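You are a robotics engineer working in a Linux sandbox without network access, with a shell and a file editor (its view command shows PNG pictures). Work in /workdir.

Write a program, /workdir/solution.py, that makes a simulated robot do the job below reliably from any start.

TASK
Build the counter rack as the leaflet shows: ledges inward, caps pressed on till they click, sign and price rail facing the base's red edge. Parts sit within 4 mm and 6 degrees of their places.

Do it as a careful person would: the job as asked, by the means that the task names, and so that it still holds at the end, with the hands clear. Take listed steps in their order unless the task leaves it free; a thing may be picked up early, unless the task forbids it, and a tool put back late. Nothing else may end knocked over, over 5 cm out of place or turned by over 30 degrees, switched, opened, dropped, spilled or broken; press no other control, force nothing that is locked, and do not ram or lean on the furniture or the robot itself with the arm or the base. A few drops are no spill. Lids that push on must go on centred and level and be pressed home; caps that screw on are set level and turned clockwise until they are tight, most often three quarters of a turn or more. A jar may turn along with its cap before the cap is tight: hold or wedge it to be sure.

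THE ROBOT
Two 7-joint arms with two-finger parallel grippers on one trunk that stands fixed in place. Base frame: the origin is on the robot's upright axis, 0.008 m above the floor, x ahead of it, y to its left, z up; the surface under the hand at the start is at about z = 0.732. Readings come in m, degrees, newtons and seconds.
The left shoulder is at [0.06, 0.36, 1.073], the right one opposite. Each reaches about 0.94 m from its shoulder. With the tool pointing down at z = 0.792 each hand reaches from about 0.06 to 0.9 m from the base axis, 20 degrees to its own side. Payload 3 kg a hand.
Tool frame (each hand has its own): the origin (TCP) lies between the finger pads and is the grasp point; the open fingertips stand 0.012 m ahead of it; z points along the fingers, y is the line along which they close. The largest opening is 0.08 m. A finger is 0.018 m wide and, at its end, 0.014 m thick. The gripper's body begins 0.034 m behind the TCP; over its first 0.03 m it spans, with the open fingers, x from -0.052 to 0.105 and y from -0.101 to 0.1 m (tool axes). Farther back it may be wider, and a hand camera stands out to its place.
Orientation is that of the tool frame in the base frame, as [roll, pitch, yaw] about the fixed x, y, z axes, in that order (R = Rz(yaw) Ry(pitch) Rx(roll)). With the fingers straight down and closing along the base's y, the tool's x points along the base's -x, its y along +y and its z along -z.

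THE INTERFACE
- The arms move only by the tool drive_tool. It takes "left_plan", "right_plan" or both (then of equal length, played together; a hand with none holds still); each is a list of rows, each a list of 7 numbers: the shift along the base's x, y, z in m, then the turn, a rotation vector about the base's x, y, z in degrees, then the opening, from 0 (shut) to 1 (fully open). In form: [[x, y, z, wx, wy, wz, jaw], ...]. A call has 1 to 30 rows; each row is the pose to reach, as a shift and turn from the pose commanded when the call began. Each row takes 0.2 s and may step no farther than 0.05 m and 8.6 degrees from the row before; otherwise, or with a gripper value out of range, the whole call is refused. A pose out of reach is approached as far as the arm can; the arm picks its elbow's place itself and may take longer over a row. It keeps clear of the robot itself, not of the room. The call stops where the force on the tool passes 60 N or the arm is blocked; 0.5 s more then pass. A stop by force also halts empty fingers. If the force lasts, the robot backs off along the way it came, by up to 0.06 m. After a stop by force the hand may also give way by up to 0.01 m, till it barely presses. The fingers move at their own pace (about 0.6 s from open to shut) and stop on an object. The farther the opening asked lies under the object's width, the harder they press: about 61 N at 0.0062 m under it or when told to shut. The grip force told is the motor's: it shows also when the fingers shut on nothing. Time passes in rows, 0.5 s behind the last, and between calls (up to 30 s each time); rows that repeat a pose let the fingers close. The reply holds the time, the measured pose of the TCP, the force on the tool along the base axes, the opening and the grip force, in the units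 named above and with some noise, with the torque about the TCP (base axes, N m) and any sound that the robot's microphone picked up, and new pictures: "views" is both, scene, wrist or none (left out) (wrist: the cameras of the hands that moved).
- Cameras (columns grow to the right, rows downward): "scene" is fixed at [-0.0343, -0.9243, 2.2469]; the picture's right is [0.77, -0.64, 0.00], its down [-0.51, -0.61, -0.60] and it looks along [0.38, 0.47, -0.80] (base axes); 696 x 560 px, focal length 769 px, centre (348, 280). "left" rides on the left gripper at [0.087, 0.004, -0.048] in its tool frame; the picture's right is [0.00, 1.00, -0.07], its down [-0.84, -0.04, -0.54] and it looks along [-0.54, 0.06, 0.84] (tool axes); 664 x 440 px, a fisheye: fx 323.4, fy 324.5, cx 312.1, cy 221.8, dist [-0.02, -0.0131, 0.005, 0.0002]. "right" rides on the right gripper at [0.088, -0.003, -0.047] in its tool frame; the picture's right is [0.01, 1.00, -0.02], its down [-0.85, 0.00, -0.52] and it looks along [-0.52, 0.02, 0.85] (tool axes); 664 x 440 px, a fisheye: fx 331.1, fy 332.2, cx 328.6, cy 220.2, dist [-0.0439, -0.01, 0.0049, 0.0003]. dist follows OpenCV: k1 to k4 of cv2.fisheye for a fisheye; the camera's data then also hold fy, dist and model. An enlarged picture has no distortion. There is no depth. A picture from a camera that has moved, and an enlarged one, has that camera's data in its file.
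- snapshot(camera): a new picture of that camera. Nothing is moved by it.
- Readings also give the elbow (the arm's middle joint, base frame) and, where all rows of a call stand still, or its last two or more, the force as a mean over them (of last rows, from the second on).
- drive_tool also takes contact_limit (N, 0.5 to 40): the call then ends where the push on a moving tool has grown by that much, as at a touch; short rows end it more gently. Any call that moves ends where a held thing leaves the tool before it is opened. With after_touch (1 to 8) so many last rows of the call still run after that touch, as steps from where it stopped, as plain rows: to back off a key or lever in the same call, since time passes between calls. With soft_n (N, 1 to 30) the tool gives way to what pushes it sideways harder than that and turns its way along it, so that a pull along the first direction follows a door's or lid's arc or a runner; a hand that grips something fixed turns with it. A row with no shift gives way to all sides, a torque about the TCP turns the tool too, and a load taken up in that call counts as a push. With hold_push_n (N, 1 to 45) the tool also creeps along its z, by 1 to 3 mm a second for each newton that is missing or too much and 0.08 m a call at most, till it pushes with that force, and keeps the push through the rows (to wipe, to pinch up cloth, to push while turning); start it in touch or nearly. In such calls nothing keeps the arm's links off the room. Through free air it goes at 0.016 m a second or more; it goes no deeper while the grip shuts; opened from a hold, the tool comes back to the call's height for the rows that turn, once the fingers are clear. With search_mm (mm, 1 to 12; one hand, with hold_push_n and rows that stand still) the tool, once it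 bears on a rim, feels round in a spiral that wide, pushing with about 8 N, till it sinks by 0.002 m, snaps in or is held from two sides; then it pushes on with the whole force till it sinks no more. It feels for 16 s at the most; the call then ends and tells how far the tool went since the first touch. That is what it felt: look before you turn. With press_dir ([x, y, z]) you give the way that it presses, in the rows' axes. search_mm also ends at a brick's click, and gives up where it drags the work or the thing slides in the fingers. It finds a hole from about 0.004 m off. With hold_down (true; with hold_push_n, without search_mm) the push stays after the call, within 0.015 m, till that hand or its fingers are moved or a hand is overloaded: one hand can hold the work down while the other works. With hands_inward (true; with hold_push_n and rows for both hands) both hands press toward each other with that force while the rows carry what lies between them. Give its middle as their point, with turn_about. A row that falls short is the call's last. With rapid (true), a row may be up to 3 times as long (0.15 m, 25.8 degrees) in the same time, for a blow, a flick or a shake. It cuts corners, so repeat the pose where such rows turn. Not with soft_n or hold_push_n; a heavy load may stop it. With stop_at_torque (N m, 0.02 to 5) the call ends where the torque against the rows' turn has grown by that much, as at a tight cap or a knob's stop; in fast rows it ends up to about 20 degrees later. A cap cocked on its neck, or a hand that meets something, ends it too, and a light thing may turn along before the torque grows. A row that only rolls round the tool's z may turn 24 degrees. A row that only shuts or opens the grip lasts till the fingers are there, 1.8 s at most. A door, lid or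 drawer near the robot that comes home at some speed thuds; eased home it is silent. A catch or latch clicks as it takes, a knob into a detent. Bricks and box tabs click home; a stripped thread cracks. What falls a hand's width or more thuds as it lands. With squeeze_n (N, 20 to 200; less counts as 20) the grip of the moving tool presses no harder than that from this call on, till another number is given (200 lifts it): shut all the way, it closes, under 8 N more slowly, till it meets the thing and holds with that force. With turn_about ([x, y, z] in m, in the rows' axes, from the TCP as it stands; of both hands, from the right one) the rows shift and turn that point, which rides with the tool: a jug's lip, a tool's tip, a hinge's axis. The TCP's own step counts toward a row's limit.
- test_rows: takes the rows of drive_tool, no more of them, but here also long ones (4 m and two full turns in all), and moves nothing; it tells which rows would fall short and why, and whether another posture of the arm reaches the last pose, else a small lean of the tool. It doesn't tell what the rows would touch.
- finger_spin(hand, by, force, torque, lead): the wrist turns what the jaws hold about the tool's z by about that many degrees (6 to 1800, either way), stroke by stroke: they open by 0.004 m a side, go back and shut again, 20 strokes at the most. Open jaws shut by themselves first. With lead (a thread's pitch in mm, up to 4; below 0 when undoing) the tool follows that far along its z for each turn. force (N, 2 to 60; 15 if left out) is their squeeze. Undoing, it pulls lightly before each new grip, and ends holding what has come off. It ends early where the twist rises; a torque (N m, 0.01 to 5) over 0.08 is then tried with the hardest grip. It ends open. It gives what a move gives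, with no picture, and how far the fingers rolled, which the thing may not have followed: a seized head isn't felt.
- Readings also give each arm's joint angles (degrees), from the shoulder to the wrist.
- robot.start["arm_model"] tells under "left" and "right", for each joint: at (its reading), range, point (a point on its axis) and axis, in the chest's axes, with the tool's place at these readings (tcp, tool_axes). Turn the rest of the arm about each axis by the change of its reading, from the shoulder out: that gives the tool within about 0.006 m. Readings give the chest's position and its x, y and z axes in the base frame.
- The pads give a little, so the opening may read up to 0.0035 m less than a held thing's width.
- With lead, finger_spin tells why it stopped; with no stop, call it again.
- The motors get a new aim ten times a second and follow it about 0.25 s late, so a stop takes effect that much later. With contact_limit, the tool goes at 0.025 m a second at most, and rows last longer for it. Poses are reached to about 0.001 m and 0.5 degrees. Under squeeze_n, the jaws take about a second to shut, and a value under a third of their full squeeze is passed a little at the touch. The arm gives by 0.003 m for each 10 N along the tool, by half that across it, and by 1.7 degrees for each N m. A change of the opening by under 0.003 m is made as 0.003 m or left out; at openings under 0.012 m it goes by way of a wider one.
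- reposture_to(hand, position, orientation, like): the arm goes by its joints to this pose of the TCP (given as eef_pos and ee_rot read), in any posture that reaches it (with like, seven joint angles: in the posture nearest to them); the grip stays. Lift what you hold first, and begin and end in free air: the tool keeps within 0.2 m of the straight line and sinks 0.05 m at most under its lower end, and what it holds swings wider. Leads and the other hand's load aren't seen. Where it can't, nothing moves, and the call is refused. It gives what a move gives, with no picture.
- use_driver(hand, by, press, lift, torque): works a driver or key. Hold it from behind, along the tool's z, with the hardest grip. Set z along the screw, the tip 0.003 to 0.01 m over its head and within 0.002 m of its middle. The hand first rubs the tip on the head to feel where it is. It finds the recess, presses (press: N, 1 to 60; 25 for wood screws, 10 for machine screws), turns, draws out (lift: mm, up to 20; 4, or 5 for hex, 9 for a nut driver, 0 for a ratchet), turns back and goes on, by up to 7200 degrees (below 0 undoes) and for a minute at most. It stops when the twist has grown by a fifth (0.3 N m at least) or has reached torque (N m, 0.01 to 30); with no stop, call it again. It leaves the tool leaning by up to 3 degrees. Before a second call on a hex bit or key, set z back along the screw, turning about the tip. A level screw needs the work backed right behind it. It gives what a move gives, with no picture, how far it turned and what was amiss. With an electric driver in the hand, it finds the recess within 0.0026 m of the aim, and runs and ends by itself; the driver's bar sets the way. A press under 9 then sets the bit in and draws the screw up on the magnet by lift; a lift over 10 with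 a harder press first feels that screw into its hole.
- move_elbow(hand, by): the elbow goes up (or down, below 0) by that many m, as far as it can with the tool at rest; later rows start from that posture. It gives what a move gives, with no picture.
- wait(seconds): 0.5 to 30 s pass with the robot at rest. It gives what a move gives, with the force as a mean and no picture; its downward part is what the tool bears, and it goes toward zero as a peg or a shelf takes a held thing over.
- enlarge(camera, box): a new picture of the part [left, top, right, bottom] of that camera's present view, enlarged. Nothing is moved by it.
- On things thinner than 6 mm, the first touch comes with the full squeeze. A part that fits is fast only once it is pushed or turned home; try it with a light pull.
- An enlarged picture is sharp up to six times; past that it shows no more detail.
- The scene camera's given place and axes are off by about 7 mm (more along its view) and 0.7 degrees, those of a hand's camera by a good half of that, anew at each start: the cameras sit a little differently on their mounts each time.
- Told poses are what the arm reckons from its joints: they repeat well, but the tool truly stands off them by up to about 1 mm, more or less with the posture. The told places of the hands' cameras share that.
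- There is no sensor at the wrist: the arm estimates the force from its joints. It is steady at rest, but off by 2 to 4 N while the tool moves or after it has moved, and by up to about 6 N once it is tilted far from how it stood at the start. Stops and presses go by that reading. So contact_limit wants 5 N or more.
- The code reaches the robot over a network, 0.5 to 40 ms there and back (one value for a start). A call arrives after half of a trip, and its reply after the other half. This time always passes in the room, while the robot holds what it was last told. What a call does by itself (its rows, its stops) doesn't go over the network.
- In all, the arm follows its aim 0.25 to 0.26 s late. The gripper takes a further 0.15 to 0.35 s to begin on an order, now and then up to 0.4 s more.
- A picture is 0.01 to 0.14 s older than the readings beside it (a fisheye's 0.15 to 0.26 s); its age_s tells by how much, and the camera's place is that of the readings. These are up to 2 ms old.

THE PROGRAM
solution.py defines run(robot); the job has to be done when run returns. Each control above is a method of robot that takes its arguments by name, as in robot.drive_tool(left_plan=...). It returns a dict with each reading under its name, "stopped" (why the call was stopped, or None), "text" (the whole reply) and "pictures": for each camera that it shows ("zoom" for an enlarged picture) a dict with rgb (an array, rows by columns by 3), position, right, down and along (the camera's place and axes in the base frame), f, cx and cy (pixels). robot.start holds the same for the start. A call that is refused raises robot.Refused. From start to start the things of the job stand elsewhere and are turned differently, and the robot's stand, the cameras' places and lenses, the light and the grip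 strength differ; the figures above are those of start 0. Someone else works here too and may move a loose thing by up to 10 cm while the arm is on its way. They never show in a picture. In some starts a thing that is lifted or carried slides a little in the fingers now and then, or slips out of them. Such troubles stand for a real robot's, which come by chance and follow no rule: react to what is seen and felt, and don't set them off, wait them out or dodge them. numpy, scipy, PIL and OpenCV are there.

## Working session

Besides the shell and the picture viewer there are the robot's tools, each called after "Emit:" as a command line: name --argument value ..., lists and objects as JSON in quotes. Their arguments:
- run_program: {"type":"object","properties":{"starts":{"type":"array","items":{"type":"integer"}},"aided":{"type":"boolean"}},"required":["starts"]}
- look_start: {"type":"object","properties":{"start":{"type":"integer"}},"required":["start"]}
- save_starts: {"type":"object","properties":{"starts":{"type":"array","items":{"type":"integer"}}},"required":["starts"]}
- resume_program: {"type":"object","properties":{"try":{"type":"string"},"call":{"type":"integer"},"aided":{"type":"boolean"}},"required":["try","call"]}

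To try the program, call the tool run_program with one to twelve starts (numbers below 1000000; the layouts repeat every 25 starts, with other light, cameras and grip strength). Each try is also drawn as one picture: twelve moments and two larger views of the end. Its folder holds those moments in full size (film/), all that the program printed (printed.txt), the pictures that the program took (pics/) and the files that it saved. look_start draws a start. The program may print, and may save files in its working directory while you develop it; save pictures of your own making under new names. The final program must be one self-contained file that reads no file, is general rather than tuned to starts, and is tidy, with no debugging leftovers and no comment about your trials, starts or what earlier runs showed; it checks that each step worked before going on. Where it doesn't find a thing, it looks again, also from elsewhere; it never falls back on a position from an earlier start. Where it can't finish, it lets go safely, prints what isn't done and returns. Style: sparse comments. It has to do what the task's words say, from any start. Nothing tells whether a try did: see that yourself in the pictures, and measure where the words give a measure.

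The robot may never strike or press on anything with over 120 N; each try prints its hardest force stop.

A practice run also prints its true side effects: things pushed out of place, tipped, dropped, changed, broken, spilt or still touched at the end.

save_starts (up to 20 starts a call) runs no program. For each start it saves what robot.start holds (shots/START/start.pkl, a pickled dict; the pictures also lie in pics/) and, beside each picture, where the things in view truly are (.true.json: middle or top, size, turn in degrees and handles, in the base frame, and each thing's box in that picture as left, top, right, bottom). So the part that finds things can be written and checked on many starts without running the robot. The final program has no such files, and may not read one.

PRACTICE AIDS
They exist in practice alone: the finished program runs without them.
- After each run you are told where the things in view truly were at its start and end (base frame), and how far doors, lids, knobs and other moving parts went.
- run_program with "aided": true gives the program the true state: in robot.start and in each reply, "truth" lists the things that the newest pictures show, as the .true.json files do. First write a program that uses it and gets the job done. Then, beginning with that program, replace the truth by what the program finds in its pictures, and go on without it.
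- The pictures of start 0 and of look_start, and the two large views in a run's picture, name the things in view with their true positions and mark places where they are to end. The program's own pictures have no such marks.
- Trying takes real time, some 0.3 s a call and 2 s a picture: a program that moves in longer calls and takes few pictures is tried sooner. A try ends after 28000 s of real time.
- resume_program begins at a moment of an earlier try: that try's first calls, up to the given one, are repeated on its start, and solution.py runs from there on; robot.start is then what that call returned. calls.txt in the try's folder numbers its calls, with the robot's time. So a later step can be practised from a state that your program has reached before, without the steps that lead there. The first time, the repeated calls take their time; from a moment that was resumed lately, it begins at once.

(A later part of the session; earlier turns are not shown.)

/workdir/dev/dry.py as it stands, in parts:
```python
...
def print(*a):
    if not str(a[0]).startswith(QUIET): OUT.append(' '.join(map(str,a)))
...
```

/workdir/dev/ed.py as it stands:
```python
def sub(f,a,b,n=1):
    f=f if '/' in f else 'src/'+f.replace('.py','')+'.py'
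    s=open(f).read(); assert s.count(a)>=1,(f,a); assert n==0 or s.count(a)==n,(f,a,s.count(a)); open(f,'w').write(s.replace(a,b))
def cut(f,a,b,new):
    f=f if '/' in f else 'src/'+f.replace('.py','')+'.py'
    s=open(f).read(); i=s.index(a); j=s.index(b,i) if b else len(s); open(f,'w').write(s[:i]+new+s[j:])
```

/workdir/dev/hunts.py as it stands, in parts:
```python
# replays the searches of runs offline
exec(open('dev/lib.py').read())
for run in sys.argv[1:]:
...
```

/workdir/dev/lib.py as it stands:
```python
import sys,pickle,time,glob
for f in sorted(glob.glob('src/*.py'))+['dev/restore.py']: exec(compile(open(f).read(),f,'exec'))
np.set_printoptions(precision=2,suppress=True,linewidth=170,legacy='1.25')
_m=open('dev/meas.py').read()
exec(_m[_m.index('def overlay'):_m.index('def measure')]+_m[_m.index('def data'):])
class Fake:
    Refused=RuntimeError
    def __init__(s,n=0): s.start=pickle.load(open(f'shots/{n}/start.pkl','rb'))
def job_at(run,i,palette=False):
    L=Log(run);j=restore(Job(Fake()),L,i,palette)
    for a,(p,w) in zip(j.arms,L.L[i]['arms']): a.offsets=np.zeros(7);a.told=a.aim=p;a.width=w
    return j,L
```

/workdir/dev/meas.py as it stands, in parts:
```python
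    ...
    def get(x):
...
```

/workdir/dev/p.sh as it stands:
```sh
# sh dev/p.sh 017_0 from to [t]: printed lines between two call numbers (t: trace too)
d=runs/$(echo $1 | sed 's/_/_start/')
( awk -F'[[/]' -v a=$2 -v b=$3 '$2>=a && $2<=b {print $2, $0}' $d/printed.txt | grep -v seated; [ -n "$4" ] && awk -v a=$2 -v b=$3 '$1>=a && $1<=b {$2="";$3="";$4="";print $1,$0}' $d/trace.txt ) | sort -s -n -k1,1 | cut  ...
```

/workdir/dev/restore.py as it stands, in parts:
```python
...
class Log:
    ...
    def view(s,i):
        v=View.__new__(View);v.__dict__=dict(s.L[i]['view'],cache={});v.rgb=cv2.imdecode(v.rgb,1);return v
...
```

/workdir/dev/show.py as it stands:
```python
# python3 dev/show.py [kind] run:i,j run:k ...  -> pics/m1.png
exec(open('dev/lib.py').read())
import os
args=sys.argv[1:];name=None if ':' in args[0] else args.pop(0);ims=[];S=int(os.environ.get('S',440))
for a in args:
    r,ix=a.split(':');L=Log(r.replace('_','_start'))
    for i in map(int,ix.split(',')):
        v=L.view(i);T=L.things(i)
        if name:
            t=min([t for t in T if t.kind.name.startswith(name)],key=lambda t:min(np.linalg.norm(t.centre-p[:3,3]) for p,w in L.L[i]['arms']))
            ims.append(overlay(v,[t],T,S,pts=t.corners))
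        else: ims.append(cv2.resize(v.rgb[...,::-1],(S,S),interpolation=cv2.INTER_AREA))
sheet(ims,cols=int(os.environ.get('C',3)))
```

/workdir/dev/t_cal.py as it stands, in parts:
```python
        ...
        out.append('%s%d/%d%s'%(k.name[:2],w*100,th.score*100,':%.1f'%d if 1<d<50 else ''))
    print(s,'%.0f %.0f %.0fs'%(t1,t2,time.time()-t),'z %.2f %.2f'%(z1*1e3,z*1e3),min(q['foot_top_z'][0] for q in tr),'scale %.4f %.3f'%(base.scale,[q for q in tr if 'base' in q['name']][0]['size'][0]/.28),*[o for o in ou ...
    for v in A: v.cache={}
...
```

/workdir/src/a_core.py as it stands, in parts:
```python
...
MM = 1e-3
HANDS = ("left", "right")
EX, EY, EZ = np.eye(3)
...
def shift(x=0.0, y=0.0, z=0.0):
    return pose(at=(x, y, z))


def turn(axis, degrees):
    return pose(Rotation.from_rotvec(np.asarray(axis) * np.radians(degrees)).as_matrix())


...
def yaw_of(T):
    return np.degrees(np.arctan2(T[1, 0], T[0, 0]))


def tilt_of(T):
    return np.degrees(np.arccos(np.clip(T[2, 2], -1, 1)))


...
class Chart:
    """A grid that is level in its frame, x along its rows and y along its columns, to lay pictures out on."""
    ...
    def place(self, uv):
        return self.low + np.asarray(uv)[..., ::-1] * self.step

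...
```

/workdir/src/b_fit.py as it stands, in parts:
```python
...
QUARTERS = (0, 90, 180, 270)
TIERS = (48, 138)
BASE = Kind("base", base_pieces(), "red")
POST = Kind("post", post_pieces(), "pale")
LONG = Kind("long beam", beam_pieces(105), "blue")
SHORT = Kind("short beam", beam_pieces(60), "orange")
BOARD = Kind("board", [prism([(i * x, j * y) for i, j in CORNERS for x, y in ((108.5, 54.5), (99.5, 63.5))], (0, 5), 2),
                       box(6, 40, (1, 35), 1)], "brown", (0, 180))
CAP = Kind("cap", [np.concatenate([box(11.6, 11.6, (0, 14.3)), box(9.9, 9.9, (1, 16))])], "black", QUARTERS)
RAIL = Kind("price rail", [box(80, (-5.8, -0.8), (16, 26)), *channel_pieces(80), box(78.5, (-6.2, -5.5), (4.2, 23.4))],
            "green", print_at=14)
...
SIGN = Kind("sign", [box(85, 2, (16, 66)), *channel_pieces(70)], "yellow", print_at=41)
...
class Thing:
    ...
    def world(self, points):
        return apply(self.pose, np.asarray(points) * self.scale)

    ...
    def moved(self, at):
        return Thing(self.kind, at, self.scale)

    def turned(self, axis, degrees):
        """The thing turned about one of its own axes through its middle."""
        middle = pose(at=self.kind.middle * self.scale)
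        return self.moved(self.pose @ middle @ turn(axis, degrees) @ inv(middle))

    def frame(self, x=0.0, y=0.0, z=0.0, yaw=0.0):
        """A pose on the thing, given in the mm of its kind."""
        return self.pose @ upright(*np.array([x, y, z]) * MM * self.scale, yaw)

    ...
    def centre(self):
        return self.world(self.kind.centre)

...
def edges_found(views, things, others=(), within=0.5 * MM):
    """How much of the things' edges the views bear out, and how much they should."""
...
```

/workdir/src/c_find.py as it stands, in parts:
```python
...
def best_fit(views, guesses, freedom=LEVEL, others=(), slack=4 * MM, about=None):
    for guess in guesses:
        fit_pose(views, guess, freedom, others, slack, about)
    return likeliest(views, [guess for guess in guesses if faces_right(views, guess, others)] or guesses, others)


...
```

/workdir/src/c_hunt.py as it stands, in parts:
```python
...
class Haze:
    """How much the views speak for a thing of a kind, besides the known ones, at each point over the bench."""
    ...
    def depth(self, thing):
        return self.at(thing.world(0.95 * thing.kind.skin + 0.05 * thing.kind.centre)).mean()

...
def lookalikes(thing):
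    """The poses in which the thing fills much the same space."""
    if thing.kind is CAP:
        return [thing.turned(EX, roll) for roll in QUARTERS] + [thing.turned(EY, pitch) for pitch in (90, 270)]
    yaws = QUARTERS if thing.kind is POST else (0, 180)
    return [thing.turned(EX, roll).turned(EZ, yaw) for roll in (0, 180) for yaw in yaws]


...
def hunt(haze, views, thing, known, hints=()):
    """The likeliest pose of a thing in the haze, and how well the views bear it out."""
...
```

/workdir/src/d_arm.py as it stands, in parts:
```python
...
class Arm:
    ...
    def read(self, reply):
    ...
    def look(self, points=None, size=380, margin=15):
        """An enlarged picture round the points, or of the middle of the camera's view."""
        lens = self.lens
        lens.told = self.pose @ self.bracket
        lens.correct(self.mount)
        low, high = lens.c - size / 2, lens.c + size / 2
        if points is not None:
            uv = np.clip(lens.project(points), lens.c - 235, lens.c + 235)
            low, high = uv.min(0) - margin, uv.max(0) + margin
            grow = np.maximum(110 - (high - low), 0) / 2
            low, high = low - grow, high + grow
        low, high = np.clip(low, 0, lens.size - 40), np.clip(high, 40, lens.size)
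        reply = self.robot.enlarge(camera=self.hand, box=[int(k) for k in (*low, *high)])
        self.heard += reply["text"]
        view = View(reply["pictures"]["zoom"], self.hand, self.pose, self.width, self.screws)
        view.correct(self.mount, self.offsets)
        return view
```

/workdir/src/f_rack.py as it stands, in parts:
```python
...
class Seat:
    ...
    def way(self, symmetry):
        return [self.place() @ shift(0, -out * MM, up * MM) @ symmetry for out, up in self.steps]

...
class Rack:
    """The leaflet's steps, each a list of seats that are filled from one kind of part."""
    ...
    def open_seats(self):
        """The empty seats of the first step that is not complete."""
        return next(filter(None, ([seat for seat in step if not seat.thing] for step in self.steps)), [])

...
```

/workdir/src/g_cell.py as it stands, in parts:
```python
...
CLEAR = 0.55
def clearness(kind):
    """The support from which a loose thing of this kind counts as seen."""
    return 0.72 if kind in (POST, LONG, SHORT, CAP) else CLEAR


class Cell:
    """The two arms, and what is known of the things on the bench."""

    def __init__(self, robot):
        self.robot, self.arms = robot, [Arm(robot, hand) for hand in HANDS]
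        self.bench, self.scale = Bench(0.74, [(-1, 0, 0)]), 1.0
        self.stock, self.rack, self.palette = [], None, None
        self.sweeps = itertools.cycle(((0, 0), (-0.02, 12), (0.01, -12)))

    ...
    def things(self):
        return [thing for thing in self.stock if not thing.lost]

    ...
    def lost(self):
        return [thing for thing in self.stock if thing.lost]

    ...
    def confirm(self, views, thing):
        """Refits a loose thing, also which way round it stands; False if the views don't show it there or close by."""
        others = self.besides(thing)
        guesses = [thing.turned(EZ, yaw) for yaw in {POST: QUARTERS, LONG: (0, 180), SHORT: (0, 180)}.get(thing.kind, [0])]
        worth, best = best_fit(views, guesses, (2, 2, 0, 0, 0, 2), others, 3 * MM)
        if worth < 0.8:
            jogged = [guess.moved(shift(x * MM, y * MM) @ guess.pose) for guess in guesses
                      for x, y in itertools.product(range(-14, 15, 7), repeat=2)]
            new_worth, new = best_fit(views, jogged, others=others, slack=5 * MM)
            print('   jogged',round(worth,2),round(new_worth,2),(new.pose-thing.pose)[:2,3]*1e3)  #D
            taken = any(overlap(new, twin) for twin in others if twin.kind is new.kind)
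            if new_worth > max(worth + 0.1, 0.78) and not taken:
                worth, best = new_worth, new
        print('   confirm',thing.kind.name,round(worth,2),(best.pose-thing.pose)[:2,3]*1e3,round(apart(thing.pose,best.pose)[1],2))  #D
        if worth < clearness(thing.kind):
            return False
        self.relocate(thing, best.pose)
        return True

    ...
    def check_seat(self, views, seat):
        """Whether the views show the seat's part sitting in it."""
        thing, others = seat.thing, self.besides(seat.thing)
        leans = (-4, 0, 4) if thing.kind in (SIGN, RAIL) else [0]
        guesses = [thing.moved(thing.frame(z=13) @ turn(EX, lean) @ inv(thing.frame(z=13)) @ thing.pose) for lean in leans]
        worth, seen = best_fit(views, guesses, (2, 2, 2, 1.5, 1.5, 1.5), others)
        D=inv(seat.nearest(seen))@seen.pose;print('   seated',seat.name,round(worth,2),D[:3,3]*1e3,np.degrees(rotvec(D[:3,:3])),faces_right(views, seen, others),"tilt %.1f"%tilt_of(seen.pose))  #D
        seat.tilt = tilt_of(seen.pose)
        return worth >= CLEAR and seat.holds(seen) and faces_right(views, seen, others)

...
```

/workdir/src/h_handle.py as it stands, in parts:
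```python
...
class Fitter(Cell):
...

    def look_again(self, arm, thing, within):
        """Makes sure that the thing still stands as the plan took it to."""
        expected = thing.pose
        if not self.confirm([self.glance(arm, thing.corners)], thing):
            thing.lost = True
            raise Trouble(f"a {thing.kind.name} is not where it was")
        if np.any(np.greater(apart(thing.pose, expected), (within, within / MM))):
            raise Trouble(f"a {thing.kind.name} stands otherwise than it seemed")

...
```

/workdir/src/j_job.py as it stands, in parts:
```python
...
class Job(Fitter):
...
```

```bash
cd /workdir && export OMP_NUM_THREADS=1 && grep -B8 -A8 "hunt post" runs/034_start75/printed.txt | cut -c1-150 | head -30; cat > dev/t1.py <<'E'
exec(open('dev/lib.py').read())
run,i='034_75',51
j,L=job_at(run,i,True);thing=j.lost[0];known=j.things
views=[L.view(k) for k in range(i-4,i)]
spot = np.append(thing.centre[:2], j.bench.level + 0.07)
haze=Haze(j.palette,Chart(spot-.3,spot+.3,3*MM),views,thing.kind,known)
true=min([t for t in L.things(i+4) if t.kind is POST],key=lambda t:np.linalg.norm(t.centre-(.7,-.05,.83)))
print(true.pose,haze.depth(true),edges_found(views,[true],known))
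for s in j.rack.open_seats(): print(s.name,s.place()[:3,3],yaw_of(s.place()),haze.depth(thing.moved(s.place())))
_l=likeliest
def likeliest(v,g,o):
    r=_l(v,g,o);print(len(g),r[0],r[1].centre,tilt_of(r[1].pose),yaw_of(r[1].pose),edges_found(v,[r[1]],o),edges_found(v,[true],o));return r
hunt(haze,views,thing,known,[thing.pose,thing.taken_from,*(s.place() for s in j.rack.open_seats())])
E
python3 dev/t1.py
```

```text
[230/46]    seated post 3 0.87 [ 0.51 -0.49 -0.74] [ 0.01 -0.15  1.25] True tilt 0.1
[230/46]    costs [[0.1, 0.1], [0.1, 0.1]]
[230/46] take post right [ 0.76 -0.5   0.83] 0 [  0.     0.   167.31] [ 0.  0. -1.]
[236/47]    confirm post 0.93 [-0.06  0.3 ] 0.09
[239/47]    width 18.2 18.0
[240/47] mount post 4 right
[243/47] DROP post 3 [ 0.7  -0.03  0.9 ]
[245/47] Setback: a post slipped out of the fingers
[263/51]    hunt post 0.85 -0.04 [ 0.7  -0.05  0.83] 0 low 11.9
[272/54]    hunt post 0.91 0.11 [ 0.7  -0.05  0.83] 0 low 11.6
[272/54]    confirm long beam 0.91 [-0.08  0.09] 0.01
[272/54]    confirm long beam 0.96 [0.02 0.2 ] 0.12
[272/54]    confirm short beam 0.89 [-0.26 -0.23] 0.35
[272/54]    confirm board 0.84 [-0.08 -1.99] 0.0
[272/54]    jogged 0.79 0.8 [ 0.26 -0.78]
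[272/54]    confirm board 0.79 [ 0.26 -0.77] 0.17
[272/54]    confirm cap 0.94 [0.46 0.15] 0.27
[272/54]    confirm cap 0.96 [ 0.15 -0.08] 0.07
[[-0.73  0.68 -0.    0.7 ]
 [-0.68 -0.73  0.   -0.05]
 [ 0.    0.    1.    0.74]
 [ 0.    0.    0.    1.  ]] -0.08459233 (92.60159974271753, 111.00983850498633)
post 2 [ 0.73 -0.16  0.74] 84.29920686342196 -1.3594091
post 4 [0.61 0.08 0.74] -95.70079313657804 -0.82341266
8 0.558639299343764 [ 0.7  -0.05  0.85] 179.76390709042465 -137.19589270669937 (67.9117702868324, 121.06640316320144) (92.60159974271751, 111.00983850498633)
47 0.6793724568840556 [ 0.7  -0.05  0.85] 179.79762916346428 -46.116370130880554 (77.2690870094033, 113.23597240576733) (92.60159974271751, 111.00983850498633)
47 0.6884186801546204 [ 0.7  -0.05  0.85] 179.77509651634855 -46.120437936308335 (78.29796800968067, 113.23597240576733) (92.60159974271751, 111.00983850498633)
9 0.6884186801546204 [ 0.7  -0.05  0.85] 179.77509651634855 -46.120437936308335 (78.29796800968067, 113.23597240576733) (92.60159974271751, 111.00983850498633)
   hunt post 0.69 -0.06 [ 0.7  -0.05  0.85] 180 low 35.4
```

```bash
cd /workdir && export OMP_NUM_THREADS=1 && python3 - <<'E'
exec(open('dev/ed.py').read())
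sub('c_hunt','''    return [thing.turned(EX, roll).turned(EZ, yaw) for roll in (0, 180) for yaw in yaws]
''','''    upended = [thing.turned(EX, 180)]
    if thing.kind is POST:
        upended.append(thing.moved(thing.frame(z=sum(TIERS) + 11.5) @ turn(EX, 180)))
    return [guess.turned(EZ, yaw) for guess in (thing, *upended) for yaw in yaws]
''')
E
python3 dev/t1.py | tail -3; grep -n "force" runs/035_start15/trace.txt | cut -c1-330 | head; W=170 sh dev/p.sh 035_15 810 940
```

```text
51 0.8452080952641937 [ 0.7  -0.05  0.83] 0.2602572517613885 -136.98794071810403 (93.40381011075316, 110.00983850498633) (92.60159974271751, 111.00983850498633)
13 0.8452080952641937 [ 0.7  -0.05  0.83] 0.2602572517613885 -136.98794071810403 (93.40381011075316, 110.00983850498633) (92.60159974271751, 111.00983850498633)
   hunt post 0.85 -0.08 [ 0.7  -0.05  0.83] 0 low 11.8
74:98 drive_tool 169.2 drive_arms right [0.5786, -0.4904, 0.7571] [-0.5, -0.4, 0.2] 0.0043 stopped in row 4 (right hand): the force on the tool changed by as much as was asked; the commanded pose now lies on the row's line, as far along as the tool got
351:448 drive_tool 678.7 drive_arms left [0.718, 0.3857, 0.7661] [0.5, 1.1, -0.2] 0.0119 stops so far: 1, the hardest at 60 N stopped in row 1 (left hand): the force on the tool passed its limit at 60 N (the readings are from after the stop); the commanded pose is now the measured one
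[810/168]   HEARD ['heard: snap']
[810/168]    pressed True [-3.8 -3.6 37.6] 0.903354257850153
[816/170]    costs [[99]]
[816/170] rake price rail [-38.18  12.88   0.  ] [0.9  0.23 0.79] [ 0.47 -0.16 -0.87] [-0.82  0.28 -0.5 ] 1.0
[825/171]    confirm price rail 0.95 [0.09 0.04] 0.03
[832/172]    confirm price rail 0.97 [ 2.11 -0.54] 0.14
[832/172]    costs [[3.7]]
[832/172] take sign left [0.9  0.23 0.79] 0 [-14.37  -2.39  71.23] [ 0.    0.34 -0.94]
[835/173]    confirm sign 0.96 [ 2.47 -0.76] 0.36
[838/173]    width 3.8 4.1
[839/173] mount sign left
[849/175]    track 0.84 0.79 [ 0.53 -0.05] 0.02 0.05
[849/175]    grip 0.77 [0.78 0.74] [ 0.08  0.12 -1.17] [1.06 0.16 0.01]
[851/175]    leg 0 [-0.41 -0.54 -0.47] [-0.12 -0.07 -0.05] [0.4 0.4 0.8]
[854/177]    track 0.89 0.80 [-0.22 -0.11] 0.02 0.03
[854/177]    grip 0.89 [0.9  0.86] [-0.26 -0.14  0.4 ] [ 0.74 -0.18 -0.02]
[856/177]    leg 1 [-0.26 -0.47  0.85] [-0.16  0.05  0.05] [ 1.1 -0.1  1.9]
[861/179]    costs [[2.4]]
[861/179] take price rail left [0.85 0.24 0.77] 0 [-14.37  -2.41  33.1 ] [ 0.   -0.14 -0.99]
[868/180]    jogged 0.59 0.71 [ -6.6  -10.58]
[868/180]    confirm price rail 0.59 [-2.73  1.  ] 0.07
[871/180]    width 0.0 5.1
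[873/180] Setback: the fingers missed a price rail
[888/184]    hunt price rail 0.95 0.49 [0.87 0.24 0.77] 6 low 17.8
[900/187]    hunt price rail 0.95 0.52 [0.87 0.24 0.77] 7 low 17.8
[921/191]    rack 0.81 [-0.14  0.2 ] 0.0
[921/191]    costs [[5.0]]
[921/191] rake price rail [-19.73   6.59   0.  ] [0.89 0.23 0.79] [ 0.32 -0.11 -0.94] [-0.89  0.3  -0.34] 0.7
[929/192]    confirm price rail 0.96 [-0.14  0.25] 0.03
[935/193]    jogged 0.53 0.67 [-13.22  18.29]
[935/193]    confirm price rail 0.53 [ 3.4  -1.21] 0.39
[935/193] Setback: a price rail is not where it was
```

```bash
cd /workdir; W=200 sh dev/p.sh 035_15 438 452 t; sed -n 446,450p runs/035_start15/calls.txt | cut -c1-400; grep -l "passed its limit" runs/*/trace.txt; grep -h "passed its limit" runs/0{2,3}*/trace.txt | cut -c1-150
```

```text
438    right [0.6357, -0.1934, 1.0116] [0.3, 0.8, -1.5] 0.0133
439    right [0.5079, -0.3719, 1.0559] [-0.6, 0.6, -1.6] 0.0133
440    right [0.38, -0.5502, 1.0994] [0.2, 0.5, -1.4] 0.0133
441    right [0.3803, -0.5499, 1.0992] [0.1, 0.3, -0.3] 0.0133 right hand out of reach, approached as far as the arm can: row 1
442    left [0.5741, 0.2964, 0.9891] [-0.4, -0.7, -0.2] 0.08
443    left [0.7167, 0.3855, 0.8056] [-0.3, -0.5, 1.7] 0.08
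444    left [0.717, 0.3859, 0.8058] [0.0, 0.0, 0.7] 0.08
[445/97]    jogged 0.69 0.69 [0.44 0.32]
[445/97]    confirm board 0.69 [0.44 0.32] 0.0
446    left [0.7173, 0.3859, 0.7899] [-0.3, 1.3, 1.2] 0.0255
447    left [0.7179, 0.3857, 0.7658] [1.1, 1.2, 1.2] 0.0255
[448/97]    width 11.9 12.3
448    left [0.718, 0.3857, 0.7661] [0.5, 1.1, -0.2] 0.0119 stops so far: 1, the hardest at 60 N stopped in row 1 (left hand): the force on the tool passed its limit at 60 N (the readings are from aft
[449/97] mount lower board left
449    left [0.7177, 0.386, 0.8015] [1.7, 0.4, -1.7] 0.0119 stops so far: 1, the hardest at 60 N
450    left [0.7176, 0.3856, 0.971] [0.3, 0.8, -2.7] 0.0119 stops so far: 1, the hardest at 60 N
451    left [0.6935, 0.1756, 0.9956] [0.4, 2.0, -1.7] 0.0119 stops so far: 1, the hardest at 60 N
452    left [0.6689, -0.0348, 1.0206] [0.9, 1.7, -1.4] 0.0119 stops so far: 1, the hardest at 60 N
446 676.3 s drive_tool
447 677.8 s drive_tool
448 678.7 s drive_tool
449 680.7 s drive_tool
450 683.3 s drive_tool
runs/035_start15/trace.txt
448 drive_tool 678.7 drive_arms left [0.718, 0.3857, 0.7661] [0.5, 1.1, -0.2] 0.0119 stops so far: 1, the hardest at 60 N stopped in row 1 (left hand)
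```

```bash
cd /workdir && export OMP_NUM_THREADS=1; grep -hE "confirm (price rail|sign)" runs/0{27,28,32,33,34,35}_*/printed.txt | sed 's/price rail/rail/' | awk '{print $3, int($4*20)/20}' | sort | uniq -c | tr '\n' ';'; grep -E "confirm (price rail|sign) 0.[0-7]" runs/0{33,34,35}_*/printed.txt | cut -c6-110;  grep -hE "confirm (board|base)" runs/0{27,28,32,33,34,35}_*/printed.txt | awk '{print $3, int($4*20)/20}' | sort | uniq -c | tr '\n' ';'; python3 dev/show.py price 035_15:179,192 035_12:206,225 035_16:192 035_15:171
```

```text
      3 rail 0.3;      3 rail 0.45;      4 rail 0.5;      5 rail 0.55;      3 rail 0.6;      4 rail 0.65;      5 rail 0.7;      2 rail 0.75;     17 rail 0.8;     26 rail 0.85;     47 rail 0.9;     37 rail 0.95;      4 sign 0.65;      2 sign 0.7;      4 sign 0.75;     14 sign 0.8;     14 sign 0.85;     33 sign 0.9;     28 sign 0.95;033_start57/printed.txt:[920/193]    confirm price rail 0.57 [2.94 0.9 ] 0.22
033_start58/printed.txt:[888/186]    confirm price rail 0.74 [ 1.63 -0.05] 0.09
033_start60/printed.txt:[989/207]    confirm price rail 0.62 [ 1.21 -1.36] 0.15
033_start60/printed.txt:[1023/215]    confirm price rail 0.33 [-1.78  0.3 ] 1.09
033_start60/printed.txt:[1090/228]    confirm price rail 0.7 [0.11 0.  ] 0.7
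033_start61/printed.txt:[988/201]    confirm price rail 0.71 [-0.31  0.1 ] 0.02
033_start61/printed.txt:[994/202]    confirm price rail 0.79 [ 0.34 -0.07] 0.16
034_start75/printed.txt:[912/184]    confirm price rail 0.55 [ 0.94 -0.16] 0.0
034_start80/printed.txt:[971/193]    confirm sign 0.74 [0.07 0.08] 0.77
035_start12/printed.txt:[1018/207]    confirm price rail 0.53 [0.4 1.1] 0.08
035_start12/printed.txt:[1107/226]    confirm price rail 0.66 [ 1.16 -0.09] 0.92
035_start14/printed.txt:[1126/225]    confirm sign 0.66 [ 0.69 -0.78] 0.16
035_start14/printed.txt:[1223/248]    confirm sign 0.66 [ 0.68 -0.47] 0.1
035_start14/printed.txt:[1316/271]    confirm sign 0.67 [ 0.64 -0.64] 0.05
035_start14/printed.txt:[1413/294]    confirm sign 0.67 [ 0.74 -0.55] 0.04
035_start15/printed.txt:[868/180]    confirm price rail 0.59 [-2.73  1.  ] 0.07
035_start15/printed.txt:[935/193]    confirm price rail 0.53 [ 3.4  -1.21] 0.39
035_start16/printed.txt:[885/192]    confirm price rail 0.63 [ 0.38 -0.33] 1.05
035_start16/printed.txt:[892/193]    confirm price rail 0.49 [ 0.09 -1.47] 2.29
      1 base 0.25;      1 base 0.6;      2 base 0.7;      4 base 0.75;     21 base 0.8;     31 base 0.85;     22 base 0.9;      1 base 0.95;      1 board 0.25;      3 board 0.55;      3 board 0.6;     13 board 0.65;     23 board 0.7;     19 board 0.75;     32 board 0.8;     36 board 0.85;     17 board 0.9;      1 board 0.95;
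```

View /workdir/pics/m1.png

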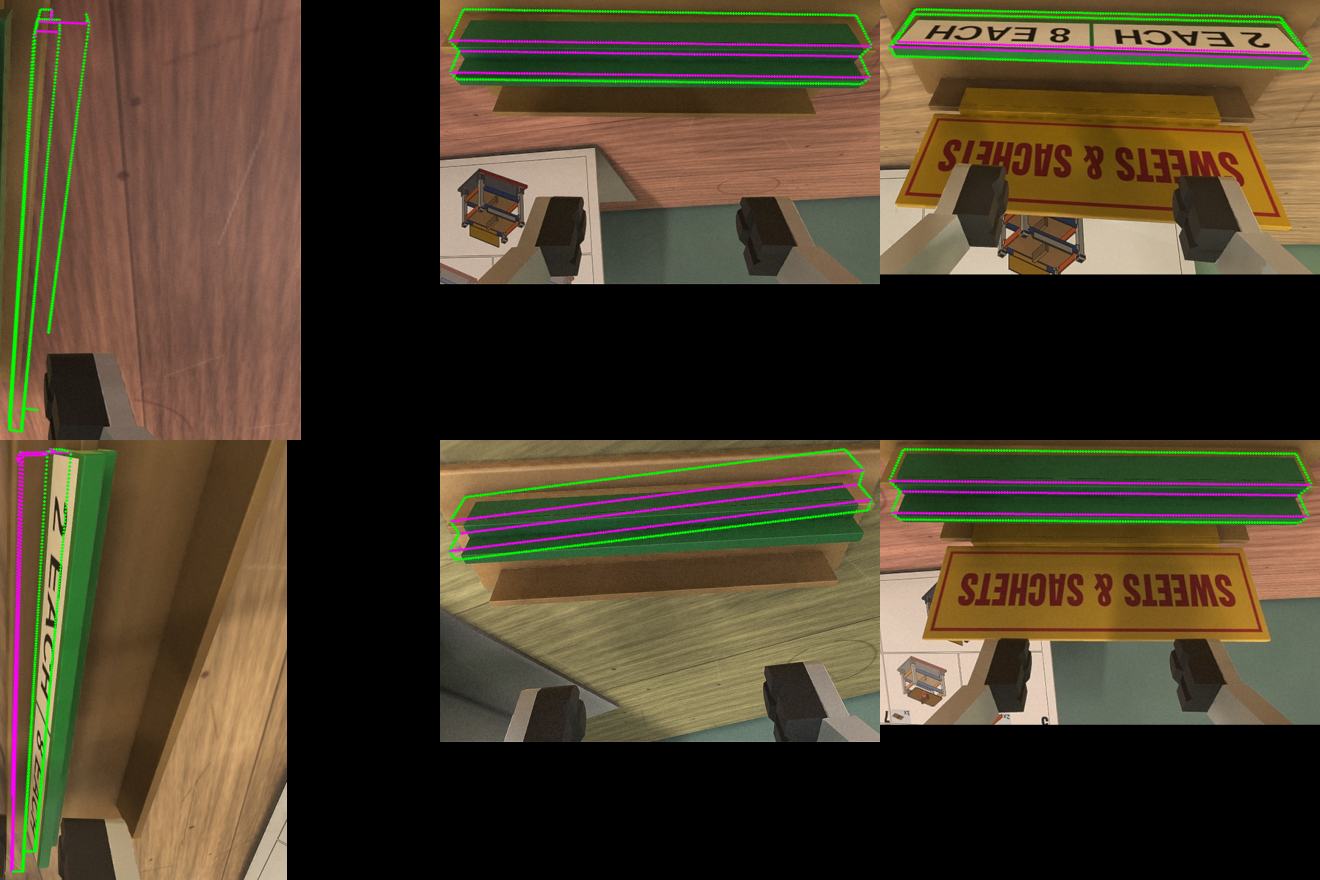

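```bash
cd /workdir && export OMP_NUM_THREADS=1; for f in runs/0{26,27,28,32,33,34,35}_*/printed.txt; do for k in "price rail" sign; do grep -h "located $k" $f | awk '{print $NF}' | sort -n | tail -1; done; done | sort -n | head -12 | tr '\n' ' '; python3 - <<'E'
exec(open('dev/ed.py').read())
sub('g_cell','return 0.72 if kind in (POST, LONG, SHORT, CAP) else CLEAR','return CLEAR if kind in (BASE, BOARD) else 0.72')
sub('g_cell','''        guesses = [thing.turned(EZ, yaw) for yaw in {POST: QUARTERS, LONG: (0, 180), SHORT: (0, 180)}.get(thing.kind, [0])]
''','''        yaws = {POST: QUARTERS, LONG: (0, 180), SHORT: (0, 180)}.get(thing.kind, [0])
        guesses = [guess.turned(EZ, yaw) for guess in rocked(thing, 6) for yaw in yaws]
''')
sub('g_cell','''        leans = (-4, 0, 4) if thing.kind in (SIGN, RAIL) else [0]
        guesses = [thing.moved(thing.frame(z=13) @ turn(EX, lean) @ inv(thing.frame(z=13)) @ thing.pose) for lean in leans]
        worth, seen = best_fit(views, guesses, (2''','''        worth, seen = best_fit(views, rocked(thing, 4), (2''')
sub('g_cell','''class Cell:''','''def rocked(thing, by):
    """A copy of the thing and, if it sits on its channel, copies tipped either way."""
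    ridge = thing.frame(z=13)
    leans = (0, -by, by) if thing.kind in (SIGN, RAIL) and tilt_of(thing.pose) < 12 else [0]
    return [thing.moved(ridge @ turn(EX, lean) @ inv(ridge) @ thing.pose) for lean in leans]


class Cell:''')
sub('d_arm','grow = np.maximum(110 - (high - low), 0) / 2','grow = np.maximum(max(110, *(high - low) / 2) - (high - low), 0) / 2')
E
cat > dev/t1.py <<'E'
exec(open('dev/lib.py').read())
import io,contextlib
for run in sys.argv[1:]:
  L=Log(run)
  for i,e in enumerate(L.L):
    if 'look_again' not in e['by']: continue
    T=L.things(i);v=L.view(i);hand=e['arms'][HANDS.index(v.hand)][0]
    k=min(range(len(T)),key=lambda k:np.linalg.norm(T[k].world(T[k].kind.skin)-hand[:3,3]+.04*EZ,axis=1).min())
    if 'rake' in e['by']: k=[t.kind for t in T].index(RAIL)
    if T[k].kind not in (RAIL,SIGN): continue
    j=Job(Fake());j.stock=T;j.rack=Rack(T[0]);t=T[k];a=tilt_of(t.pose);o=io.StringIO()
    with contextlib.redirect_stdout(o): j.confirm([v],t)
    print(run,i,'rake' in e['by'],'%.0f %.0f'%(a,tilt_of(t.pose)),' '.join(o.getvalue().split()))
E
python3 dev/t1.py 035_12 035_13 035_15 035_16 035_17 035_18 033_57 033_58 033_60 033_61 034_75
```

```text
0.77 0.78 0.8 0.8 0.81 0.81 0.81 0.82 0.82 0.82 0.82 0.83 035_12 205 True 0 0 confirm price rail 0.82 [-0.58 0.13] 0.02
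035_12 206 True 0 0 jogged 0.71 0.71 [ 3.7 -0.29] confirm price rail 0.71 [ 3.7 -0.28] 6.0
035_12 218 False 0 6 confirm sign 0.8 [ 1.86 -0.26] 6.0
035_12 225 False 8 2 confirm price rail 0.81 [-1.53 0.67] 6.0
035_12 237 False 0 0 confirm price rail 0.93 [0.05 0.32] 0.02
035_13 176 False 0 0 confirm sign 0.95 [ 0.08 -0.39] 0.14
035_13 183 False 0 0 jogged 0.59 0.93 [8.44 0.04] confirm price rail 0.93 [8.44 0.04] 1.66
035_13 188 False 0 6 confirm price rail 0.81 [2.2 0.82] 6.0
035_15 170 True 0 0 confirm price rail 0.95 [0.08 0.03] 0.01
035_15 171 True 0 0 confirm price rail 0.97 [ 2.12 -0.53] 0.13
035_15 172 False 0 0 confirm sign 0.96 [ 2.47 -0.76] 0.36
035_15 179 False 0 0 jogged 0.61 0.71 [ -6.6 -10.59] confirm price rail 0.61 [-2.73 1. ] 0.06
035_15 191 True 7 7 confirm price rail 0.96 [-0.14 0.25] 0.03
035_15 192 True 7 1 jogged 0.63 0.96 [ 5.44 -1.97] confirm price rail 0.96 [ 5.44 -1.97] 6.01
035_15 204 False 0 0 confirm price rail 0.93 [ 0. -0.5] 0.06
035_16 184 False 0 0 confirm sign 0.91 [-0.1 0.25] 0.06
035_16 191 True 0 0 jogged 0.64 0.76 [-5.07 16.07] confirm price rail 0.64 [ 0.36 -0.34] 1.06
035_16 192 True 0 0 jogged 0.56 0.69 [-6.61 11.36] confirm price rail 0.56 [-0.1 0.41] 6.14
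035_16 204 True 0 0 confirm price rail 0.97 [-0.21 0.05] 0.0
035_16 205 True 0 0 confirm price rail 0.95 [ 1.21 -0.08] 0.64
035_16 206 False 0 0 confirm price rail 0.98 [-0.19 -0.32] 0.02
035_17 173 False 0 0 confirm sign 0.96 [ 0.39 -0.06] 0.08
035_17 180 False 0 0 jogged 0.69 0.91 [7.85 0.18] confirm price rail 0.91 [7.85 0.18] 2.39
035_17 185 False 0 0 confirm price rail 0.95 [-0.04 -0.02] 0.06
035_18 221 False 0 0 confirm sign 0.91 [ 0.45 -0.47] 0.32
035_18 228 False 0 0 jogged 0.75 0.92 [6.88 0.18] confirm price rail 0.92 [6.88 0.18] 0.03
035_18 233 False 0 0 confirm price rail 0.94 [-0. 0.21] 0.03
033_57 191 True 0 0 confirm price rail 0.91 [-0.31 -0.12] 0.07
033_57 192 True 0 6 confirm price rail 0.88 [3.67 0.97] 6.0
033_57 193 False 0 0 jogged 0.62 0.77 [ 11.41 -11.69] confirm sign 0.62 [1.81 0.82] 6.05
033_57 200 False 0 0 jogged 0.55 0.91 [11.7 1.45] confirm price rail 0.91 [11.7 1.45] 0.27
033_57 205 False 0 0 confirm price rail 0.91 [ 0.17 -0.06] 0.1
033_58 170 True 0 0 confirm price rail 0.85 [-0.08 0.01] 0.07
033_58 171 True 0 0 confirm price rail 0.97 [1.94 0.29] 0.11
033_58 172 False 0 0 confirm sign 0.94 [3. 0.29] 0.21
033_58 179 False 0 0 jogged 0.68 0.94 [10.92 -0.01] confirm price rail 0.94 [10.92 -0.01] 0.02
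033_58 184 True 0 0 confirm price rail 0.86 [-0.42 0.38] 0.14
033_58 185 True 0 6 jogged 0.79 0.82 [-14.39 7.32] confirm price rail 0.79 [ 0.2 -0.25] 6.0
033_58 186 False 0 0 confirm price rail 0.94 [ 0.33 -0.53] 0.07
033_60 205 True 0 0 confirm price rail 0.84 [ 0.44 -0.02] 0.03
033_60 206 True 0 6 confirm price rail 0.82 [ 2.07 -2.34] 6.0
033_60 207 False 0 0 confirm sign 0.97 [ 2.24 -1.56] 0.19
033_60 214 False 0 0 jogged 0.46 0.71 [16.91 8.83] confirm price rail 0.46 [ 0.34 -1.4 ] 6.6
033_60 226 True 0 0 confirm price rail 0.85 [ 0.35 -0.02] 0.1
033_60 227 True 0 6 confirm price rail 0.82 [ 1.1 -1.81] 6.0
033_60 228 False 0 6 confirm price rail 0.96 [ 0.72 -1.2 ] 6.05
033_61 183 True 0 0 confirm price rail 0.93 [-0.07 -0.22] 0.0
033_61 184 True 0 0 confirm price rail 0.9 [2.06 0.67] 0.09
033_61 185 False 0 0 confirm sign 0.92 [2.89 0.83] 0.16
033_61 188 False 0 0 confirm sign 0.96 [-0.11 -0.67] 0.05
033_61 195 False 0 0 jogged 0.39 0.95 [10.75 0.13] confirm price rail 0.95 [10.75 0.13] 3.38
033_61 200 True 0 0 jogged 0.77 0.77 [22.8 -2.77] confirm price rail 0.77 [-0.34 0.15] 0.03
033_61 201 True 0 0 jogged 0.78 0.74 [-1.75 -1.47] confirm price rail 0.78 [ 0.35 -0.1 ] 0.16
033_61 202 False 0 0 confirm price rail 0.96 [0.83 0.04] 0.06
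034_75 182 True 0 0 confirm price rail 0.87 [0.35 0.32] 0.02
034_75 183 True 0 6 confirm price rail 0.86 [ 3.09 -0.11] 6.0
034_75 184 False 0 0 jogged 0.63 0.93 [3.24 0.63] confirm sign 0.93 [3.24 0.63] 0.18
034_75 191 False 0 0 jogged 0.56 0.94 [ 9.11 -0.34] confirm price rail 0.94 [ 9.11 -0.34] 0.11
034_75 196 False 0 0 confirm price rail 0.91 [0.01 0.29] 0.03
034_75 208 False 89 89 confirm price rail 0.82 [-0.2 0.43] 0.09
```

```bash
cd /workdir && export OMP_NUM_THREADS=1; python3 - <<'E'
exec(open('dev/ed.py').read())
sub('g_cell','''        yaws = {POST: QUARTERS, LONG: (0, 180), SHORT: (0, 180)}.get(thing.kind, [0])
        guesses = [guess.turned(EZ, yaw) for guess in rocked(thing, 6) for yaw in yaws]
''','''        guesses = [thing.turned(EZ, yaw) for yaw in {POST: QUARTERS, LONG: (0, 180), SHORT: (0, 180)}.get(thing.kind, [0])]
''')
sub('g_cell','''            jogged = [guess.moved(shift(x * MM, y * MM) @ guess.pose) for guess in guesses
''','''            jogged = [tipped.moved(shift(x * MM, y * MM) @ tipped.pose) for guess in guesses for tipped in rocked(guess, 5)
''')
E
echo "RESUME=('035_14',212)" > dev/opts.py; sh mk.sh; sed -n 1076,1080p runs/035_start14/calls.txt; cat mk.sh final.sh dev/alldry.sh
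```

```text
1076 1559.1 s move_elbow
1077 1560.1 s wait
1078 1560.1 s enlarge
1079 1593.7 s drive_tool
1080 1597.0 s drive_tool
cat src/*.py dev/restore.py dev/debug.py dev/opts.py > solution.py && python3 -c "import solution"
cat src/*.py | grep -v '#D$' > solution.py && python3 -c "import solution"
export OMP_NUM_THREADS=1; python3 dev/dry.py 0 26 2 3 4 5 > /tmp/a.txt 2>&1 & python3 dev/dry.py 6 7 8 9 10 11 > /tmp/b.txt 2>&1; wait; cat /tmp/a.txt /tmp/b.txt | sed 's/base \[.*\])\]//' | sed "s,aside [^]]*],," | cut -c1-330
```

Emit:
resume_program --try "035_start14" --call 1078

```text
start 14: the program ran to its end; ended at 1864 s after 165 calls; force stops 0; side effects: none; picture: runs/036_start14/film.png
truly, at the start (base frame, m): shelf board middle [0.62, 0.502, 0.751], turned 20.0 degrees; yellow header sign middle [0.863, 0.39, 0.784], turned -99.0 degrees; green price rail middle [0.814, 0.398, 0.764], turned -99.0 degrees; shelf board middle [0.632, 0.331, 0.751], turned 8.0 degrees; counter rack base middle [0.79, 0.101, 0.754], turned -83.0 degrees; long beam middle [0.65, 0.05, 0.745], turned -84.0 degrees; long beam middle [0.566, 0.086, 0.745], turned -98.0 degrees; short beam middle [0.793, -0.072, 0.745], turned 13.0 degrees; short beam middle [0.814, -0.112, 0.745], turned 13.0 degrees; short beam middle [0.834, -0.167, 0.745], turned 0.0 degrees; long beam middle [0.67, -0.177, 0.745], turned -76.0 degrees; long beam middle [0.608, -0.229, 0.745], turned -67.0 degrees; short beam middle [0.801, -0.219, 0.745], turned 6.0 degrees; rack post middle [0.912, -0.266, 0.832], turned 80.0 degrees; rack post middle [0.858, -0.257, 0.832], turned -10.0 degrees; rack post middle [0.911, -0.327, 0.832], turned -10.0 degrees
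truly, at the end (base frame, m): shelf board middle [0.635, -0.008, 0.813], turned 96.0 degrees; yellow header sign middle [0.703, -0.001, 0.929], turned -84.0 degrees; green price rail middle [0.567, -0.016, 0.909], turned -84.0 degrees; shelf board middle [0.635, -0.008, 0.904], turned 97.0 degrees; counter rack base middle [0.635, -0.009, 0.754], turned -84.0 degrees; long beam middle [0.699, -0.002, 0.805], turned 96.0 degrees; long beam middle [0.572, -0.016, 0.895], turned -84.0 degrees; short beam middle [0.623, 0.1, 0.805], turned -174.0 degrees; short beam middle [0.648, -0.117, 0.805], turned 6.0 degrees; short beam middle [0.648, -0.117, 0.895], turned 6.0 degrees; long beam middle [0.572, -0.015, 0.805], turned -84.0 degrees; long beam middle [0.699, -0.001, 0.895], turned 96.0 degrees; short beam middle [0.624, 0.1, 0.895], turned -174.0 degrees; rack post middle [0.688, 0.108, 0.832], turned -174.0 degrees; rack post middle [0.559, 0.094, 0.832], turned -84.0 degrees; rack post middle [0.712, -0.111, 0.832], turned 96.0 degrees
                                                                                                                                                                                                                                                                                                                                                                                                                                                                                                                                                                                                                                                                                                                                                                                                                                                                                                                                                                                                                                                                                                                                                                                                                                                                                                                                                                                            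                                                                                                                                                                                                                                                                                                                                                                                                                                                                                                                                                                                                                                                                                                                                                                                                                                                                                                                                                                                                                                                                                                                                                                               
real 321 cpu 49 mem 251
```

```bash
cd /workdir && : > dev/opts.py; grep -v "seated\|track\|leg" runs/036_start14/printed.txt | cut -c1-150 | head -50; sed -n 8,16p runs/036_start14/trace.txt | cut -c1-200
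```

```text
[0/0]    costs [[99]]
[0/0]    costs [[99]]
[0/0] rake base [  6.82 -59.61  -0.  ] [0.61 0.2  0.75] [ 0.09 -0.77 -0.63] [ 0.07 -0.63  0.78] 0.0
[8/1]    confirm base 0.93 [-0.5   0.44] 0.04
[15/2]    confirm base 0.83 [-0.77  1.68] 0.14
[15/2]    costs [[99]]
[15/2] take sign left [0.81 0.04 0.74] 95 [-59.71 -11.05  31.93] [0.71 0.7  0.06]
[22/3]    confirm sign 0.95 [-0.48  0.14] 0.01
[25/3]    width 65.3 66.5
[28/4]    grip 0.97 [0.97] [-0.17  0.25  0.2 ] [ 0.37 -0.01 -0.09]
[28/4] pass [0.56 0.24 0.93] [ 0.26 -0.78 -0.57] [-0.27  0.56 -0.78] [14.02  0.   63.09]
[39/6]    grip 0.89 [0.87 0.88] [ 0.66 -0.14  0.36] [-0.03 -0.33 -0.06]
[42/6]    width 3.6 4.0 [1.9 1.5 0.7]
[46/6] mount sign right
[56/8]    grip 0.87 [0.95 0.75] [0.2  0.08 0.03] [0.09 0.11 0.  ]
[64/10]    grip 0.89 [0.96 0.79] [-0.05  0.14  0.13] [-0.02 -0.16 -0.  ]
[73/12]    costs [[0.5]]
[73/12] take price rail left [0.82 0.4  0.76] 0 [ 0.   -3.79 30.02] [ 0.    0.07 -1.  ]
[82/13]    confirm price rail 0.96 [-0.17  0.7 ] 0.1
[85/13]    width 4.0 5.0
[86/13] mount price rail left
[96/15]    grip 0.88 [0.96 0.76] [0.19 0.18 0.46] [-0.08 -0.08  0.12]
[102/17]    grip 0.94 [0.96 0.9 ] [ 0.28 -0.03 -0.09] [-0.09  0.08 -0.01]
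[128/23]    rack 0.77 [-0.83 -0.06] 0.02
[128/23] straighten left [-14.02   0.    63.09]
[160/27]    rack 0.8 [ 0.08 -0.02] 0.02
[163/27] The rack is built.
                                                                                                                                                      
real 321 cpu 49 mem 251
9 drive_tool 1609.7 drive_arms left [0.6124, 0.2016, 0.8017] [0.6, 1.3, 0.2] 0.0676 
10 drive_tool 1612.8 drive_arms left [0.6129, 0.2015, 0.7518] [-0.8, 1.3, -0.3] 0.0676 
11 drive_tool 1619.3 drive_arms left [0.6192, 0.1438, 0.7523] [-3.8, 4.4, 2.2] 0.0676 
12 drive_tool 1620.3 drive_arms left [0.6206, 0.141, 0.7524] [-1.2, 7.4, 3.1] 0.0676 
13 drive_tool 1622.4 drive_arms left [0.6201, 0.1384, 0.8021] [-0.8, 1.2, 0.2] 0.0676 
14 wait 1623.4 glance left [0.6201, 0.1384, 0.8018] [-0.7, 1.1, 0.2] 0.0676 
16 drive_tool 1628.0 drive_arms left [0.6813, 0.1486, 0.8686] [-1.1, 0.0, -1.5] 0.0676 
17 drive_tool 1629.6 drive_arms left [0.682, 0.1484, 0.959] [-0.3, 0.8, -1.4] 0.0676 
18 drive_tool 1631.1 drive_arms left [0.7663, 0.1192, 0.9588] [-0.9, 0.8, -1.6] 0.0676 
```

View /workdir/runs/036_start14/film.png

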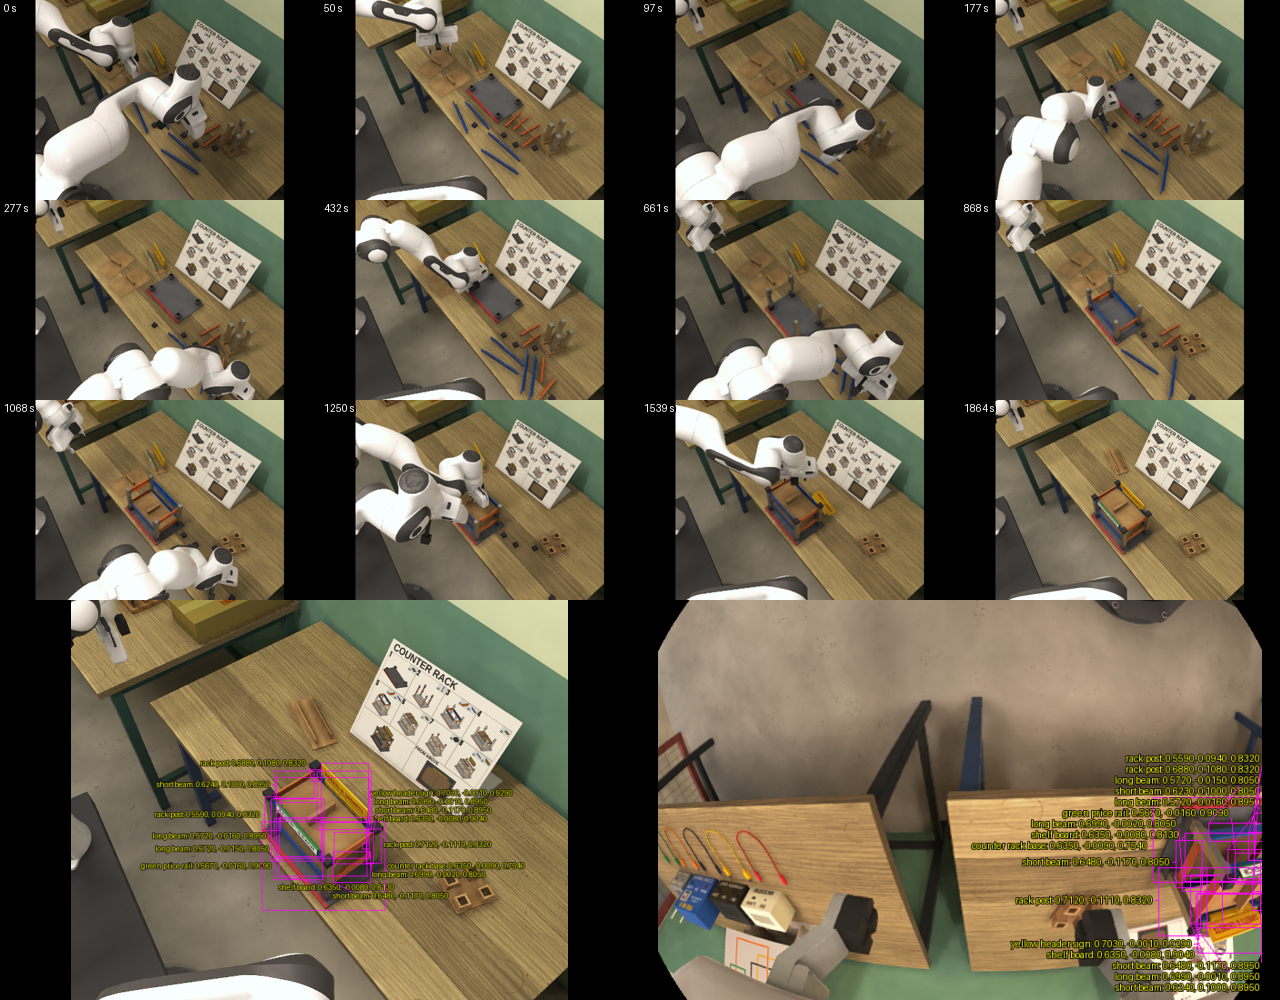

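```bash
cd /workdir && echo "DROPS={'post':.08,'long beam':.08,'short beam':.06,'board':.1,'cap':.15,'sign':.4,'price rail':.3}" > dev/opts.py && sh mk.sh
```

```text
(no output)
```

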